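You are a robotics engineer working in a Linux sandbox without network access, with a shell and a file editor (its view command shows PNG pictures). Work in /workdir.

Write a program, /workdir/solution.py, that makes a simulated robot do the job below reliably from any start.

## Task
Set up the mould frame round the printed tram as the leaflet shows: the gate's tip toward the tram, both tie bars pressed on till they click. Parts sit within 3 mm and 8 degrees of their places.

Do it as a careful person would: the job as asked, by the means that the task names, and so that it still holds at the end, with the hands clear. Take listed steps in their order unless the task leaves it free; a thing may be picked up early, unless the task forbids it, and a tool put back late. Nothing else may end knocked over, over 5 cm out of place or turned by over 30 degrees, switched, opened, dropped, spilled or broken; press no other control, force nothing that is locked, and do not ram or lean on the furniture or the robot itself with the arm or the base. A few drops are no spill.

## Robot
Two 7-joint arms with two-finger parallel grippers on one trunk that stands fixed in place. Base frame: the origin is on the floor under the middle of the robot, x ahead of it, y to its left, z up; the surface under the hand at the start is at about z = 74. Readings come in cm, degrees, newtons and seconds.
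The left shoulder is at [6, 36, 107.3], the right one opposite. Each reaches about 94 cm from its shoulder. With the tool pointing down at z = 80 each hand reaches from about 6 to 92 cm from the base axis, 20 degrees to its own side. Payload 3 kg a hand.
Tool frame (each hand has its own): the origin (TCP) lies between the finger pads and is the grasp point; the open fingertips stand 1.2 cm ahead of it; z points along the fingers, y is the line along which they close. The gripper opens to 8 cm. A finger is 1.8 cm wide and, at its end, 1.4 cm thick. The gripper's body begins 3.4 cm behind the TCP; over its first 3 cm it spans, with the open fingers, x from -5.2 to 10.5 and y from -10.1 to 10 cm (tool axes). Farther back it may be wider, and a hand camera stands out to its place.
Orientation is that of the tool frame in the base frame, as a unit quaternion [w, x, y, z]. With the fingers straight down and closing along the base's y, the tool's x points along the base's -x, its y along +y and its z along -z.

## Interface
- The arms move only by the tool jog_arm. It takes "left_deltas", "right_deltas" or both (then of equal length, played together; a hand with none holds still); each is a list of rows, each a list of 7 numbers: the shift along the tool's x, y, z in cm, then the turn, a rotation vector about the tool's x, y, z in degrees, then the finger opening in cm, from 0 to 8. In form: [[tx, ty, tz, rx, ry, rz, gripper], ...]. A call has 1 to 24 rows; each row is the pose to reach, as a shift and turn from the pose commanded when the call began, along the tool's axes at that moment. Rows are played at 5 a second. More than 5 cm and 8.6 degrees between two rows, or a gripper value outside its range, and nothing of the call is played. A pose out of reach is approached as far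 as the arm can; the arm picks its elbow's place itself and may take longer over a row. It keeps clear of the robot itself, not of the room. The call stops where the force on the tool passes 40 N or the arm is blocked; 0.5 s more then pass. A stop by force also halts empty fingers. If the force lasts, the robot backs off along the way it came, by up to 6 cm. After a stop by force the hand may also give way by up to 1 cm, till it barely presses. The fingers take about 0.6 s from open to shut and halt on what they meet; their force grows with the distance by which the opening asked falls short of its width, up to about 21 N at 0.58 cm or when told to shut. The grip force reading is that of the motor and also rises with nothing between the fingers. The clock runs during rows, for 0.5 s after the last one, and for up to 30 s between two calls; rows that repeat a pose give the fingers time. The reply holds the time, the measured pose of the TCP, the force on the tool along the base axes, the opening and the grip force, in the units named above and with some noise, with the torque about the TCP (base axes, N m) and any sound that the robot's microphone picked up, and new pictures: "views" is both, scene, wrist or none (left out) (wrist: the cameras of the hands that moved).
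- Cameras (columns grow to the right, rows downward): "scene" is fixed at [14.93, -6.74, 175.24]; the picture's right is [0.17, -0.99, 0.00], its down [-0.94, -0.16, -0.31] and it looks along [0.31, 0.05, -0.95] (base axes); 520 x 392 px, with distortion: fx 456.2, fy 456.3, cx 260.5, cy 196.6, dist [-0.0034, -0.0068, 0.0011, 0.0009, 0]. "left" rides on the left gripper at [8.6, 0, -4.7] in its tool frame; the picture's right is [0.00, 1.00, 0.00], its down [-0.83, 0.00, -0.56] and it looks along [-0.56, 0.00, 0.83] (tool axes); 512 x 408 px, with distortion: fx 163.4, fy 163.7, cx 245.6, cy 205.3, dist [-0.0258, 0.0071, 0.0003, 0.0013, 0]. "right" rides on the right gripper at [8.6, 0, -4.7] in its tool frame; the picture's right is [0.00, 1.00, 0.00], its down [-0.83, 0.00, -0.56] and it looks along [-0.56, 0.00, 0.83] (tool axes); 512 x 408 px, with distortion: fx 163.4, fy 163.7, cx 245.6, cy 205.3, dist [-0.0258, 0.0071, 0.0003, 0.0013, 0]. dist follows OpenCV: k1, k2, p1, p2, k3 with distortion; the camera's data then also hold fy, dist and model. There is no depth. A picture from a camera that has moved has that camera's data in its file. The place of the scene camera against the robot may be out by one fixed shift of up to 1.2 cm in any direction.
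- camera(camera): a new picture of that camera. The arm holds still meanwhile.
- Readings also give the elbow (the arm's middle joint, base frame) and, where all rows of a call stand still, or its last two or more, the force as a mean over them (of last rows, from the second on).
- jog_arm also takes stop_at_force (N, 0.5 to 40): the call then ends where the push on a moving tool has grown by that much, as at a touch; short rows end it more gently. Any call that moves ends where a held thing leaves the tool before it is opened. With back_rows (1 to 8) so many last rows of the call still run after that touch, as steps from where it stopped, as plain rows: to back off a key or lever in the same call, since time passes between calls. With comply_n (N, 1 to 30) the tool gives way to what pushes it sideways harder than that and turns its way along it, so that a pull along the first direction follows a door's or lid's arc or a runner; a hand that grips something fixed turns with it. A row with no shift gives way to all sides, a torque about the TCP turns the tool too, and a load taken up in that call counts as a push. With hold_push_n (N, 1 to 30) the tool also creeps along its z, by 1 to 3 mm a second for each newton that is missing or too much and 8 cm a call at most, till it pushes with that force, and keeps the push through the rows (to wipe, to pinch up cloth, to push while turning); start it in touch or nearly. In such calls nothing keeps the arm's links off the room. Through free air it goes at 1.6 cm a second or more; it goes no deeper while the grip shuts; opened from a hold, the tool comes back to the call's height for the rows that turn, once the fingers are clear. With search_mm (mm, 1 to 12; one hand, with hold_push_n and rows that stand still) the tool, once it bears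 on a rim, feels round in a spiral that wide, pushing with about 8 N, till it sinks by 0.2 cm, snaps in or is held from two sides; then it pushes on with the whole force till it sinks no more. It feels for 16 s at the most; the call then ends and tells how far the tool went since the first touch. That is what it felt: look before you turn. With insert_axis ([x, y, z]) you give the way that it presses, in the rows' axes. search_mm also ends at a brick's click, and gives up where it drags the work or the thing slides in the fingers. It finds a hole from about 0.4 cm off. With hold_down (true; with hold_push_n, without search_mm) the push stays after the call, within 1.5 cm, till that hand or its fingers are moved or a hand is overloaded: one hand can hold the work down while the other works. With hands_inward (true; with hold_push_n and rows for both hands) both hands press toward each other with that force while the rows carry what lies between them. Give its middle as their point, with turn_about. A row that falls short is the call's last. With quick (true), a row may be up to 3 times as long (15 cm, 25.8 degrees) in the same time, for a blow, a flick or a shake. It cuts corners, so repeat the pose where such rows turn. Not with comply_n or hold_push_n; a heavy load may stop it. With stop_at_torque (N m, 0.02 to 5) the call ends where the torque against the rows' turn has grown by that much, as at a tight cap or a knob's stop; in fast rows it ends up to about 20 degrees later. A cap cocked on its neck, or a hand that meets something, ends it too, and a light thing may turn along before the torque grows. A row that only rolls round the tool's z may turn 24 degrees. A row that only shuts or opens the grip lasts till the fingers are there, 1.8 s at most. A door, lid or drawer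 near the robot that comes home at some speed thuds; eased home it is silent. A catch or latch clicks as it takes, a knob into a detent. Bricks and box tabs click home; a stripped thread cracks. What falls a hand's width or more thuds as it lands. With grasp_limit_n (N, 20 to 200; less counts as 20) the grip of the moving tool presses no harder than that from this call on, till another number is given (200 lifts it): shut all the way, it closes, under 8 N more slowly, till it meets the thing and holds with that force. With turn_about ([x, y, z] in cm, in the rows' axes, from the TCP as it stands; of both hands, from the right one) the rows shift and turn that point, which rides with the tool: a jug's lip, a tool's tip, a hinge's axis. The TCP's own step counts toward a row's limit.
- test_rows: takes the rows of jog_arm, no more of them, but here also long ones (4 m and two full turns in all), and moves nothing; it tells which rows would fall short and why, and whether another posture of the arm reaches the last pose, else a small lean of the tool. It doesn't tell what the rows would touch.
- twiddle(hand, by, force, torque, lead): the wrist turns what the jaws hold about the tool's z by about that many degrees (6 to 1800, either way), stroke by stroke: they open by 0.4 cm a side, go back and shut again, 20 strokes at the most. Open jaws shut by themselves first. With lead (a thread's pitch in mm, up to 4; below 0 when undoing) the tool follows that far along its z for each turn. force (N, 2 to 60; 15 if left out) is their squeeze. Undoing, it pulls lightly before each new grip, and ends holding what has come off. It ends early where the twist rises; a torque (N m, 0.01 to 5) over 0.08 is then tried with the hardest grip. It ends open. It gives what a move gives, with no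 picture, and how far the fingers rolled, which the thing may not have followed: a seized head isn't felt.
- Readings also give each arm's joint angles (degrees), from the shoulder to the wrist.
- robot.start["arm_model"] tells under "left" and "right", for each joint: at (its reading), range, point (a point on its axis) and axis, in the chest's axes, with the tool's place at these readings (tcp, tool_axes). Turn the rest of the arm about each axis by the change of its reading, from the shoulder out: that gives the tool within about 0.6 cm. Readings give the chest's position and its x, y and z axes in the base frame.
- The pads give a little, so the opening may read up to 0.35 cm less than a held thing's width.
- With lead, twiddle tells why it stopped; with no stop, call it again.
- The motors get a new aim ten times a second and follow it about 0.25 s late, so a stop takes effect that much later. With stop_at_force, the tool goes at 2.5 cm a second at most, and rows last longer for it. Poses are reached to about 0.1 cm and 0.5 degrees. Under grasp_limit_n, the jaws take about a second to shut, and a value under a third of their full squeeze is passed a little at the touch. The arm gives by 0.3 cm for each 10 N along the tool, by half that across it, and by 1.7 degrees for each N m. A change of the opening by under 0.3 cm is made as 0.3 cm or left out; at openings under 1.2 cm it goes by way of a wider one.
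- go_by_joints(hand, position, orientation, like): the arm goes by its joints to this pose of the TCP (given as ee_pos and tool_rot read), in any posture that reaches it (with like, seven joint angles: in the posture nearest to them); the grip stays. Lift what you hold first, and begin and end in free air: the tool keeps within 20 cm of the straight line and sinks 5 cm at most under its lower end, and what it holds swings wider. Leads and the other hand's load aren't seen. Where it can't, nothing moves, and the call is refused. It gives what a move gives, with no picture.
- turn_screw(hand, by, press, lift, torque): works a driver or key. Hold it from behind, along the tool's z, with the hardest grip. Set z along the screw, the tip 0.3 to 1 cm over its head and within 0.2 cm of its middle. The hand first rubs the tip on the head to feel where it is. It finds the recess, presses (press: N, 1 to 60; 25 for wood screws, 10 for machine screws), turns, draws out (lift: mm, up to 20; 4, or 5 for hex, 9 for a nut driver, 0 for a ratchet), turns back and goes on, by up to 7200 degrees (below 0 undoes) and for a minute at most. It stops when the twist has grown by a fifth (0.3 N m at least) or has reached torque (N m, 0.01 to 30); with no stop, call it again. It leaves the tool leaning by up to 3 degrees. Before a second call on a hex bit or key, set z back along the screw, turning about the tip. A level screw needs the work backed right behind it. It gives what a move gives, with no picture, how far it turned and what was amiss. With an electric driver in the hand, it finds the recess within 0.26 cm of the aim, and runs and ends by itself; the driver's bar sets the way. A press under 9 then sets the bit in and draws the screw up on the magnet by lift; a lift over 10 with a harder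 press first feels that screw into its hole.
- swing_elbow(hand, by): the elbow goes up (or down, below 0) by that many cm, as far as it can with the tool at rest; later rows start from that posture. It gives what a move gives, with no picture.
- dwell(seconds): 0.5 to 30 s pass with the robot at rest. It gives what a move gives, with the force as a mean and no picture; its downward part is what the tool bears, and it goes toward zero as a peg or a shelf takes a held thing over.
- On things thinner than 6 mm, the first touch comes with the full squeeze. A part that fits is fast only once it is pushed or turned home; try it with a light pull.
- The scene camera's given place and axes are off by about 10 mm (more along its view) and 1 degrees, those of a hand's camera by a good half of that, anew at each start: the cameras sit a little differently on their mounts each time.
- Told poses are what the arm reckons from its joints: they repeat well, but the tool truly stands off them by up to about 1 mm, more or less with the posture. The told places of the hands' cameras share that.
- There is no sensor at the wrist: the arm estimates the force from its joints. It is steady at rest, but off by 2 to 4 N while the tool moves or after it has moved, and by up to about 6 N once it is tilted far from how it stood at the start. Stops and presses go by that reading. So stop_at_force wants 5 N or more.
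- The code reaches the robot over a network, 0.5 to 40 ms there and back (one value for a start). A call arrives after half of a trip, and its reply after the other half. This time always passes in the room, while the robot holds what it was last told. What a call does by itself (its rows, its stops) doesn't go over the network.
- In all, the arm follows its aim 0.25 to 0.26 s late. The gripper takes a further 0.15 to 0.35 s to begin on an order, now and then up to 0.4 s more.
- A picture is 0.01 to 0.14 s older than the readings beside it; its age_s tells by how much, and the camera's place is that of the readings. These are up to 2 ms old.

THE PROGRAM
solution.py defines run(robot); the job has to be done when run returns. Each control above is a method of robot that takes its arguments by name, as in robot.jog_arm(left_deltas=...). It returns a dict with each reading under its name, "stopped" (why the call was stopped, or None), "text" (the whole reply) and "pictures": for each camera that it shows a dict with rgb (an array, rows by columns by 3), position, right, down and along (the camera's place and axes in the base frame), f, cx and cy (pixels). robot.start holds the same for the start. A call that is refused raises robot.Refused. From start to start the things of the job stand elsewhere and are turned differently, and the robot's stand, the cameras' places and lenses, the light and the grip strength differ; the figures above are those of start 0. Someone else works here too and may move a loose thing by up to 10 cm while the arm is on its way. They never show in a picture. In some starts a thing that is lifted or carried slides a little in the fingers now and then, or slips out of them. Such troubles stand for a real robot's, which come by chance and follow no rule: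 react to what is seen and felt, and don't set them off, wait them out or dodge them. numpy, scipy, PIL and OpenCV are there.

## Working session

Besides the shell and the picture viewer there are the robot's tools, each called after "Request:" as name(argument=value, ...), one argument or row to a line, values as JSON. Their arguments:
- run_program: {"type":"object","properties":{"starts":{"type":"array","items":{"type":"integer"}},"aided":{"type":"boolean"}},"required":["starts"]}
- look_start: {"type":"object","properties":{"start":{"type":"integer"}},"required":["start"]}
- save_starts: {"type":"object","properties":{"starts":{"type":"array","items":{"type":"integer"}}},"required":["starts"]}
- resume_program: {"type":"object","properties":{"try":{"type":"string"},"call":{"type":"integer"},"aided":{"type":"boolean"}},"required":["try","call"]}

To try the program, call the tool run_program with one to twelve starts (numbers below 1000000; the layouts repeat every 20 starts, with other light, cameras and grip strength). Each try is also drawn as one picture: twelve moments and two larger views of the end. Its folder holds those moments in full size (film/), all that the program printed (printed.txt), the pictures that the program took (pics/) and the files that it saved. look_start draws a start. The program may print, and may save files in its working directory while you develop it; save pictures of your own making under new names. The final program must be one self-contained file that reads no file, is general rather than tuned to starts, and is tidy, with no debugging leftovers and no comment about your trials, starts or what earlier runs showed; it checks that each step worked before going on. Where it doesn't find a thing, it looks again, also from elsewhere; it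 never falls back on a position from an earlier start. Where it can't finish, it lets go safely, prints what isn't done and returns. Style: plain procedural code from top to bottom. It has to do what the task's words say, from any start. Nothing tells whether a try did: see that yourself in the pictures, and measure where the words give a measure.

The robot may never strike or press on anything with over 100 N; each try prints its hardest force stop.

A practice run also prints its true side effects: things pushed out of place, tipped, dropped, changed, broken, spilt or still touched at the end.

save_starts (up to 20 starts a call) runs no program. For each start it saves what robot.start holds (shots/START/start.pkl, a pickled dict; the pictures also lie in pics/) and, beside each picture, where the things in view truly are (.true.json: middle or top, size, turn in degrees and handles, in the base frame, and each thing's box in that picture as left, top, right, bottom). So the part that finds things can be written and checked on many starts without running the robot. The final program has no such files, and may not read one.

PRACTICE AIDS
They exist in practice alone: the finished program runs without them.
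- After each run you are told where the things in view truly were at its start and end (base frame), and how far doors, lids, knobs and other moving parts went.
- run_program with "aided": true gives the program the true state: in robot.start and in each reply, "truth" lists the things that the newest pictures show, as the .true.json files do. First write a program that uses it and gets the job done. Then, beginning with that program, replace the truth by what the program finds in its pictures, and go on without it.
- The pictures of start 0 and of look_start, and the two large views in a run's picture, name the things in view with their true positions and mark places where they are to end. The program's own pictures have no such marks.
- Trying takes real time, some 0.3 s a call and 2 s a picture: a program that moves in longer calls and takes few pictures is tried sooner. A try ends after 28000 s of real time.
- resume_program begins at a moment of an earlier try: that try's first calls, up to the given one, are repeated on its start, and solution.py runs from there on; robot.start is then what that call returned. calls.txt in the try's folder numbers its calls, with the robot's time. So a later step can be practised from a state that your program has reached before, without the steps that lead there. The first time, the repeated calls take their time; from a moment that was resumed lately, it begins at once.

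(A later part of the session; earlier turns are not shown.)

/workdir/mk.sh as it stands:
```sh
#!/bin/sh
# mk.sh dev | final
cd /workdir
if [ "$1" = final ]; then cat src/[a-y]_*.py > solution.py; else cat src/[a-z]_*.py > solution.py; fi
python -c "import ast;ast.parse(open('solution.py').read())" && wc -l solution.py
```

```bash
cd /workdir && ./mk.sh dev
```

```text
1420 solution.py
```

Request:
run_program(
  starts=[43,45,52,44,46,40],
  aided=true,
)

```text
start 43: the program ran to its end; ended at 551 s after 387 calls; force stops 0; side effects: none; picture: runs/014_start43/film.png
truly, at the start (base frame, cm): parting bed middle [66.5, -17.7, 75.1], turned 33.0 degrees; printed tram middle [53.0, -16.1, 75.1], turned -103.0 degrees; pouring gate middle [64.2, -1.6, 75.2], turned -34.0 degrees; locating cone middle [48.5, -3.6, 74.8], turned 154.0 degrees; locating cone middle [70.0, 1.8, 74.8], turned 106.0 degrees; locating cone middle [47.0, -0.1, 74.8], turned 128.0 degrees; long mould wall middle [55.2, 23.1, 77.3], turned -67.0 degrees; long mould wall middle [51.0, 21.3, 77.3], turned -67.0 degrees; short mould wall middle [46.7, 19.5, 77.3], turned -67.0 degrees; short mould wall middle [42.5, 17.6, 77.3], turned -67.0 degrees; tie bar middle [73.7, 11.6, 74.6], turned 175.0 degrees; tie bar middle [43.9, 6.9, 74.6], turned -65.0 degrees; slotted block middle [48.9, 20.4, 74.9], turned -67.0 degrees; dust filter middle [56.8, -35.5, 75.0], turned 90.0 degrees; green plug middle [60.2, 40.7, 74.7], turned -90.0 degrees; filter housing middle [66.8, -41.5, 76.0], turned -95.0 degrees
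truly, at the end (base frame, cm): parting bed middle [57.8, 0.0, 76.3], turned -90.0 degrees; printed tram middle [57.8, 0.6, 77.4], turned -90.0 degrees; pouring gate middle [57.8, -4.1, 77.2], turned -89.0 degrees; locating cone middle [56.0, 4.7, 77.6], turned 141.0 degrees; locating cone middle [59.7, -2.8, 77.6], turned 162.0 degrees; locating cone middle [59.5, 4.7, 77.6], turned 82.0 degrees; long mould wall middle [54.7, 0.1, 77.7], turned -90.0 degrees; long mould wall middle [60.9, 0.0, 77.7], turned -90.0 degrees; short mould wall middle [57.8, 7.2, 77.7], turned 0.0 degrees; short mould wall middle [57.8, -7.2, 77.7], turned -180.0 degrees; tie bar middle [57.8, 7.3, 81.1], turned -90.0 degrees; tie bar middle [57.8, -7.2, 81.1], turned -90.0 degrees; green lead middle [48.6, 44.0, 74.3]; filter fan middle [49.8, -42.0, 75.0], turned -78.0 degrees; yellow lead middle [48.6, 59.0, 74.3]; filter chassis middle [56.8, -57.0, 75.0], turned -90.0 degrees
The mould frame is set up.

start 45: the program ran to its end; ended at 485 s after 356 calls; force stops 0; side effects: none; picture: runs/014_start45/film.png
truly, at the start (base frame, cm): parting bed middle [55.2, -15.8, 75.1], turned -76.0 degrees; printed tram middle [35.3, -28.1, 75.1], turned 42.0 degrees; pouring gate middle [38.7, 5.8, 74.9], turned 137.0 degrees; locating cone middle [35.5, -22.5, 74.8], turned -78.0 degrees; locating cone middle [34.1, -17.9, 74.8], turned -119.0 degrees; locating cone middle [41.0, -7.6, 74.8], turned 15.0 degrees; long mould wall middle [54.1, 26.0, 77.3], turned -101.0 degrees; long mould wall middle [49.5, 26.8, 77.3], turned -101.0 degrees; short mould wall middle [45.0, 27.7, 77.3], turned -101.0 degrees; short mould wall middle [40.5, 28.6, 77.3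], turned -101.0 degrees; tie bar middle [39.2, 14.1, 74.6], turned 29.0 degrees; tie bar middle [62.5, 33.8, 74.6], turned -109.0 degrees; slotted block middle [47.3, 27.3, 74.9], turned -101.0 degrees; green plug middle [55.2, 45.7, 74.7], turned -90.0 degrees; green lead middle [43.6, 49.0, 74.3]; dust filter middle [51.8, -30.5, 75.0], turned 90.0 degrees
truly, at the end (base frame, cm): parting bed middle [52.8, 5.0, 76.3], turned -90.0 degrees; printed tram middle [52.8, 5.7, 77.4], turned 89.0 degrees; pouring gate middle [52.7, 1.0, 77.2], turned -90.0 degrees; locating cone middle [54.7, 2.2, 77.6], turned -51.0 degrees; locating cone middle [54.6, 9.7, 77.6], turned -150.0 degrees; locating cone middle [51.0, 9.8, 77.6], turned 20.0 degrees; long mould wall middle [49.7, 5.0, 77.7], turned -90.0 degrees; long mould wall middle [55.9, 5.0, 77.7], turned -90.0 degrees; short mould wall middle [52.8, -2.2, 77.7], turned 1.0 degrees; short mould wall middle [52.8, 12.2, 77.7], turned 0.0 degrees; tie bar middle [52.8, -2.2, 81.1], turned 90.0 degrees; tie bar middle [52.8, 12.3, 81.1], turned -90.0 degrees; green lead middle [43.6, 49.0, 74.3]; filter fan middle [44.8, -37.0, 75.0], turned -78.0 degrees; filter chassis middle [51.8, -52.0, 75.0], turned -90.0 degrees; green plug middle [55.2, 45.7, 74.7], turned -90.0 degrees
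The mould frame is set up.

start 52: the program ran to its end; ended at 738 s after 598 calls; force stops 0; side effects: none; picture: runs/014_start52/film.png
truly, at the start (base frame, cm): parting bed middle [59.8, -2.5, 75.1], turned -66.0 degrees; printed tram middle [36.4, 0.8, 75.1], turned 167.0 degrees; pouring gate middle [37.6, -19.4, 74.9], turned 22.0 degrees; locating cone middle [38.4, 11.3, 74.8], turned 81.0 degrees; locating cone middle [60.8, -20.3, 74.8], turned 159.0 degrees; locating cone middle [47.9, -23.2, 74.8], turned -125.0 degrees; long mould wall middle [47.3, 26.0, 77.3], turned -78.0 degrees; long mould wall middle [42.8, 25.0, 77.3], turned -78.0 degrees; short mould wall middle [38.3, 24.0, 77.3], turned -78.0 degrees; short mould wall middle [33.8, 23.0, 77.3], turned -78.0 degrees; tie bar middle [63.1, 30.8, 74.6], turned 94.0 degrees; tie bar middle [39.1, -8.2, 74.6], turned 106.0 degrees; mould leaflet middle [77.1, 5.0, 87.3], turned -90.0 degrees; green plug middle [50.2, 45.7, 74.7], turned -90.0 degrees; slotted block middle [40.5, 24.5, 74.9], turned -78.0 degrees; green plug middle [50.2, 52.3, 74.7], turned -90.0 degrees
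truly, at the end (base frame, cm): parting bed middle [47.8, 5.0, 76.3], turned -90.0 degrees; printed tram middle [47.7, 5.6, 77.4], turned 90.0 degrees; pouring gate middle [47.8, 0.9, 77.2], turned -90.0 degrees; locating cone middle [49.7, 2.2, 77.6], turned 116.0 degrees; locating cone middle [49.6, 9.7, 77.6], turned 152.0 degrees; locating cone middle [46.0, 9.7, 77.6], turned -95.0 degrees; long mould wall middle [44.7, 5.0, 77.7], turned -90.0 degrees; long mould wall middle [51.0, 5.0, 77.7], turned -90.0 degrees; short mould wall middle [46.6, 17.8, 74.9], turned -123.0 degrees; short mould wall middle [47.8, -2.2, 77.7], turned -180.0 degrees; tie bar middle [63.1, 30.8, 74.6], turned 94.0 degrees; tie bar middle [39.1, -8.2, 74.6], turned 106.0 degrees; green lead middle [38.6, 49.0, 74.3]; filter fan middle [39.8, -37.0, 75.0], turned -78.0 degrees; filter chassis middle [46.8, -52.0, 75.0], turned -90.0 degrees; green plug middle [50.2, 45.7, 74.7], turned -90.0 degrees
bed: it slipped out of the fingers
short wall: it slipped out of the fingers
short wall: it is not to be seen
short wall: it is not to be seen
short wall: it is not to be seen
short wall: it is not to be seen
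short wall: it is not to be seen
short wall: it is not to be seen
short wall: it is not to be seen
short wall: it is not to be seen
Not done: short wall, tie bar, tie bar

start 44: the program ran to its end; ended at 522 s after 370 calls; force stops 0; side effects: none; picture: runs/014_start44/film.png
truly, at the start (base frame, cm): parting bed middle [56.4, -10.7, 75.1], turned 90.0 degrees; printed tram middle [36.5, -22.2, 75.1], turned -129.0 degrees; pouring gate middle [36.9, -9.9, 74.9], turned 22.0 degrees; locating cone middle [32.2, -9.4, 74.8], turned 92.0 degrees; locating cone middle [39.9, -28.0, 74.8], turned 131.0 degrees; locating cone middle [54.7, -0.1, 74.8], turned 109.0 degrees; long mould wall middle [49.2, 29.5, 77.3], turned -59.0 degrees; long mould wall middle [45.3, 27.1, 77.3], turned -59.0 degrees; short mould wall middle [41.4, 24.8, 77.3], turned -59.0 degrees; short mould wall middle [37.4, 22.4, 77.3], turned -59.0 degrees; tie bar middle [61.4, 33.2, 74.6], turned -14.0 degrees; tie bar middle [38.4, -0.1, 74.6], turned 13.0 degrees; filter housing middle [56.8, -36.5, 76.0], turned -95.0 degrees; dust filter middle [46.8, -30.5, 75.0], turned 90.0 degrees; slotted block middle [43.3, 26.0, 74.9], turned -59.0 degrees; green plug middle [50.2, 45.7, 74.7], turned -90.0 degrees
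truly, at the end (base frame, cm): parting bed middle [47.8, 5.0, 76.3], turned -90.0 degrees; printed tram middle [47.8, 5.7, 77.4], turned -90.0 degrees; pouring gate middle [47.8, 1.0, 77.2], turned -90.0 degrees; locating cone middle [49.6, 9.7, 77.6], turned 33.0 degrees; locating cone middle [46.0, 9.7, 77.6], turned 163.0 degrees; locating cone middle [49.7, 2.3, 77.6], turned 166.0 degrees; long mould wall middle [44.7, 5.0, 77.7], turned -90.0 degrees; long mould wall middle [50.9, 5.0, 77.7], turned -90.0 degrees; short mould wall middle [47.8, -2.3, 77.7], turned 0.0 degrees; short mould wall middle [47.8, 12.3, 77.7], turned 0.0 degrees; tie bar middle [47.8, -2.2, 81.1], turned -90.0 degrees; tie bar middle [47.8, 12.2, 81.1], turned 90.0 degrees; green lead middle [38.6, 49.0, 74.3]; filter fan middle [39.8, -37.0, 75.0], turned -78.0 degrees; filter chassis middle [46.8, -52.0, 75.0], turned -90.0 degrees; green plug middle [50.2, 45.7, 74.7], turned -90.0 degrees
The mould frame is set up.

start 46: the program ran to its end; ended at 598 s after 420 calls; force stops 0; side effects: none; picture: runs/014_start46/film.png
truly, at the start (base frame, cm): parting bed middle [58.2, -23.6, 75.1], turned 175.0 degrees; printed tram middle [39.5, -12.7, 75.1], turned -22.0 degrees; pouring gate middle [39.0, 6.2, 74.9], turned 101.0 degrees; locating cone middle [45.4, -18.3, 74.8], turned 117.0 degrees; locating cone middle [33.2, -3.6, 74.8], turned -6.0 degrees; locating cone middle [55.7, 8.2, 74.8], turned 122.0 degrees; long mould wall middle [55.6, 18.0, 77.3], turned -121.0 degrees; long mould wall middle [51.6, 20.3, 77.3], turned -121.0 degrees; short mould wall middle [47.7, 22.7, 77.3], turned -121.0 degrees; short mould wall middle [43.7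, 25.0, 77.3], turned -121.0 degrees; tie bar middle [59.5, -4.2, 74.6], turned -2.0 degrees; tie bar middle [63.9, 10.1, 74.6], turned -171.0 degrees; slotted block middle [49.6, 21.5, 74.9], turned -121.0 degrees; mould leaflet middle [79.0, 3.6, 87.3], turned -88.0 degrees; green plug middle [50.2, 40.7, 74.7], turned -90.0 degrees; green plug middle [50.2, 47.3, 74.7], turned -90.0 degrees
truly, at the end (base frame, cm): parting bed middle [47.8, 0.0, 76.3], turned -90.0 degrees; printed tram middle [47.8, 0.6, 77.4], turned -90.0 degrees; pouring gate middle [47.9, -3.9, 77.2], turned -90.0 degrees; locating cone middle [49.6, 4.7, 77.6], turned 141.0 degrees; locating cone middle [46.0, 4.7, 77.6], turned -20.0 degrees; locating cone middle [49.8, -2.8, 77.6], turned 49.0 degrees; long mould wall middle [51.0, 0.0, 77.7], turned -90.0 degrees; long mould wall middle [44.7, 0.0, 77.7], turned -90.0 degrees; short mould wall middle [47.8, -7.2, 77.7], turned 180.0 degrees; short mould wall middle [47.8, 7.3, 77.7], turned 0.0 degrees; tie bar middle [47.8, -7.2, 81.1], turned -90.0 degrees; tie bar middle [47.8, 7.2, 81.1], turned -90.0 degrees; filter fan middle [39.8, -42.0, 75.0], turned -78.0 degrees; green lead middle [38.6, 44.0, 74.3]; yellow lead middle [38.6, 59.0, 74.3]; filter chassis middle [46.8, -57.0, 75.0], turned -90.0 degrees
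The mould frame is set up.

start 40: the program ran to its end; ended at 617 s after 421 calls; force stops 0; side effects: none; picture: runs/014_start40/film.png
truly, at the start (base frame, cm): parting bed middle [66.2, -24.2, 75.1], turned -96.0 degrees; printed tram middle [60.8, 2.5, 75.1], turned 73.0 degrees; pouring gate middle [67.8, -6.8, 74.9], turned 36.0 degrees; locating cone middle [58.8, -12.8, 74.8], turned -63.0 degrees; locating cone middle [40.1, -16.6, 74.8], turned 0.0 degrees; locating cone middle [48.1, -21.7, 74.8], turned -35.0 degrees; long mould wall middle [47.7, 20.3, 77.3], turned -62.0 degrees; long mould wall middle [43.6, 18.2, 77.3], turned -62.0 degrees; short mould wall middle [39.5, 16.0, 77.3], turned -62.0 degrees; short mould wall middle [35.5, 13.9, 77.3], turned -62.0 degrees; tie bar middle [66.0, 24.0, 74.6], turned -35.0 degrees; tie bar middle [41.5, -10.3, 74.6], turned -24.0 degrees; dust filter middle [51.8, -35.5, 75.0], turned 90.0 degrees; filter housing middle [61.8, -41.5, 76.0], turned -95.0 degrees; green plug middle [55.2, 40.7, 74.7], turned -90.0 degrees; filter fan middle [44.8, -42.0, 75.0], turned -78.0 degrees
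truly, at the end (base frame, cm): parting bed middle [52.8, 0.0, 76.3], turned -90.0 degrees; printed tram middle [52.8, 0.6, 77.4], turned 91.0 degrees; pouring gate middle [52.9, -4.1, 77.2], turned -90.0 degrees; locating cone middle [54.7, -2.8, 77.6], turned -137.0 degrees; locating cone middle [54.6, 4.7, 77.6], turned -43.0 degrees; locating cone middle [51.0, 4.7, 77.6], turned -12.0 degrees; long mould wall middle [55.9, 0.0, 77.7], turned -90.0 degrees; long mould wall middle [49.7, 0.1, 77.7], turned -90.0 degrees; short mould wall middle [52.8, 7.3, 77.7], turned 0.0 degrees; short mould wall middle [52.8, -7.2, 77.7], turned -180.0 degrees; tie bar middle [52.8, 7.3, 81.1], turned 90.0 degrees; tie bar middle [52.8, -7.2, 81.1], turned -90.0 degrees; filter fan middle [44.8, -42.0, 75.0], turned -78.0 degrees; green lead middle [43.6, 44.0, 74.3]; yellow lead middle [43.6, 59.0, 74.3]; filter chassis middle [51.8, -57.0, 75.0], turned -90.0 degrees
cone: it is not where it was seen
tie bar: it does not go in
The mould frame is set up.
```

```bash
cd /workdir; for r in 014_start52 013_start23 013_start30; do echo == $r; grep -nE "slipped|left the tool|thud|SLID" runs/$r/log.txt | grep -v "cone v" | sed -e 's/  */ /g' | cut -c1-260; done; grep -B22 -A12 "left the tool" runs/014_start52/raw.txt | grep -E "^#|stopped|left_ee|right_ee|grip_w|grasp_f|heard|time" | cut -c1-200 | head -60; grep -E "CHOOSE" runs/014_start52/log.txt | cut -c1-150
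```

```text
== 014_start52
35:#65 fill<run PRINT bed: it slipped out of the fingers
174:#199 line_up<put_in HAND fit92 gate v56 H0 0.24 [ 0.01 -0.04 0.07] H1 0.68 [-0. 0.19 0.01] SLID [-0. 0.19 0.01]
197:#220 line_up<put_in HAND fit105 long wall v61 H0 0.74 [-0. -0.08 0.08] H1 0.97 [0. 0.52 0. ] SLID [0. 0.52 0. ]
269:#292 fill<run PRINT short wall: it slipped out of the fingers
== 013_start23
22:#66 move<pick jog r (65.25 -18.57 78.49|33.2 t0.2) miss [ 0.04 -0. 0.01] F [1.6 4.2 0.9] w4.55 the held thing left the tool; the commanded pose is now the measured one 
23:#66 fill<run PRINT bed: the arm was stopped (stopped in row 5 (right hand): the held thing left the tool; the commanded pose is now the measured one)
25:#67 fill<run PRINT bed: it slipped out of the fingers
167:#218 line_up<put_in HAND fit81 tram v63 H0 0.50 [0.15 0.01 0.02] H1 0.69 [ 0.08 0.1 -10.45] SLID [ 0.08 0.1 -10.45]
170:#220 line_up<put_in HAND fit84 tram v64 H0 0.62 [ 0.02 -0. 0.02] H1 0.75 [-0.06 0.06 10.41] SLID [-0.06 0.06 10.41]
246:#299 line_up<put_in HAND fit121 long wall v83 H0 0.59 [-0.01 0. 0.03] H1 0.81 [ 0.14 0.3 -0.49] SLID [ 0.14 0.3 -0.49]
264:#321 line_up<put_in HAND fit131 long wall v88 H0 0.77 [-0.01 0.01 0.03] H1 0.86 [0.03 0.02 1.44] SLID [0.03 0.02 1.44]
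339:#399 line_up<put_in HAND fit165 short wall v105 H0 0.89 [ 0. -0.01 0.02] H1 0.98 [-0.13 0.01 -0.06] SLID [-0.13 0.01 -0.06]
== 013_start30
23:#68 move<travel jog r (60.47 -21.22 87.99|-49.9 t0.3) miss [ 0.53 0.72 -0.01] F [-1. 1.3 1.3] w1.23 the held thing left the tool; the commanded pose is now the measured one ['heard: thud']
24:#68 fill<run PRINT bed: the arm was stopped (stopped in row 9 (right hand): the held thing left the tool; the commanded pose is now the measured one)
26:#69 fill<run PRINT bed: it slipped out of the fingers
126:#168 line_up<put_in HAND fit63 tram v51 H0 0.45 [-0.13 0.02 0.18] H1 0.64 [-0.09 0.32 -1.11] SLID [-0.09 0.32 -1.11]
298:#364 line_up<put_in HAND fit145 tie bar v92 H0 0.77 [-0.02 0.05 -0.17] H1 0.93 [-0.12 0.09 -0.77] SLID [-0.12 0.09 -0.77]
#65 jog_arm time: 90.5
left_ee_pos: [58.15, 18.98, 80.01]
left_grip_width: 0.0
left_grasp_force: 16.8
right_ee_pos: [36.0, -48.0, 104.01]
right_grip_width: 8.0
right_grasp_force: 0.0
stopped in row 6 (left hand): the held thing left the tool; the commanded pose is now the measured one
#66 jog_arm time: 92.3
left_ee_pos: [58.17, 18.92, 100.02]
left_grip_width: 0.0
left_grasp_force: 29.5
right_ee_pos: [36.01, -48.01, 104.0]
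#292 jog_arm time: 393.1
left_ee_pos: [40.64, 20.96, 84.95]
left_grip_width: 0.0
left_grasp_force: 31.4
right_ee_pos: [35.99, -47.96, 104.03]
right_grip_width: 8.0
right_grasp_force: 0.2
stopped in row 3 (left hand): the held thing left the tool; the commanded pose is now the measured one
#293 jog_arm time: 394.6
left_ee_pos: [40.6, 20.97, 100.03]
left_grip_width: 0.0
left_grasp_force: 30.8
right_ee_pos: [35.99, -47.96, 104.03]
#55 fill<run CHOOSE bed (59.82 -2.40 74.11|-65.7 t0.1) left cost 4.2 grip (-1.50 0.00 1.45|-165.0 t0.0) open 7.8 RELAY 
#72 fill<run CHOOSE bed (59.38 8.18 74.02|-58.9 t0.2) left cost 1.1 grip (-1.50 0.00 1.45|180.0 t0.0) open 7.1  
#93 fill<run CHOOSE cone (47.88 -23.20 74.06|-0.5 t0.1) right cost 0.2 grip (0.00 0.00 1.35|-120.0 t0.0) open 2.8  
#116 fill<run CHOOSE cone (60.77 -20.30 74.08|-8.3 t0.0) right cost 0.3 grip (0.00 0.00 1.35|-105.0 t0.0) open 2.8  
#138 fill<run CHOOSE cone (38.40 11.33 74.05|-5.2 t0.1) right cost 0.7 grip (0.00 0.00 1.35|-120.0 t0.0) open 2.8  
#160 fill<run CHOOSE tram (36.37 0.82 74.06|166.7 t0.2) left cost 0.2 grip (0.00 0.00 1.90|-0.0 t0.0) open 3.4  
#184 fill<run CHOOSE gate (38.43 -19.03 74.02|21.5 t0.1) right cost 0.6 grip (0.00 0.00 1.90|-0.0 t0.0) open 3.2  
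#208 fill<run CHOOSE long wall (42.72 25.06 74.79|102.5 t0.0) left cost 1.5 grip (0.00 0.00 5.00|-0.0 t0.0) open 1.8  
#233 fill<run CHOOSE long wall (47.21 26.13 74.79|102.5 t0.1) left cost 1.5 grip (0.00 0.00 5.00|-0.0 t0.0) open 1.8  
#256 fill<run CHOOSE short wall (33.76 23.08 74.80|103.1 t0.0) right cost 1.5 grip (0.00 0.00 4.55|180.0 t0.0) open 1.8  
#281 fill<run CHOOSE short wall (38.23 24.04 74.80|102.8 t0.0) left cost 1.4 grip (0.00 0.00 4.55|-0.0 t10.0) open 1.8  
```

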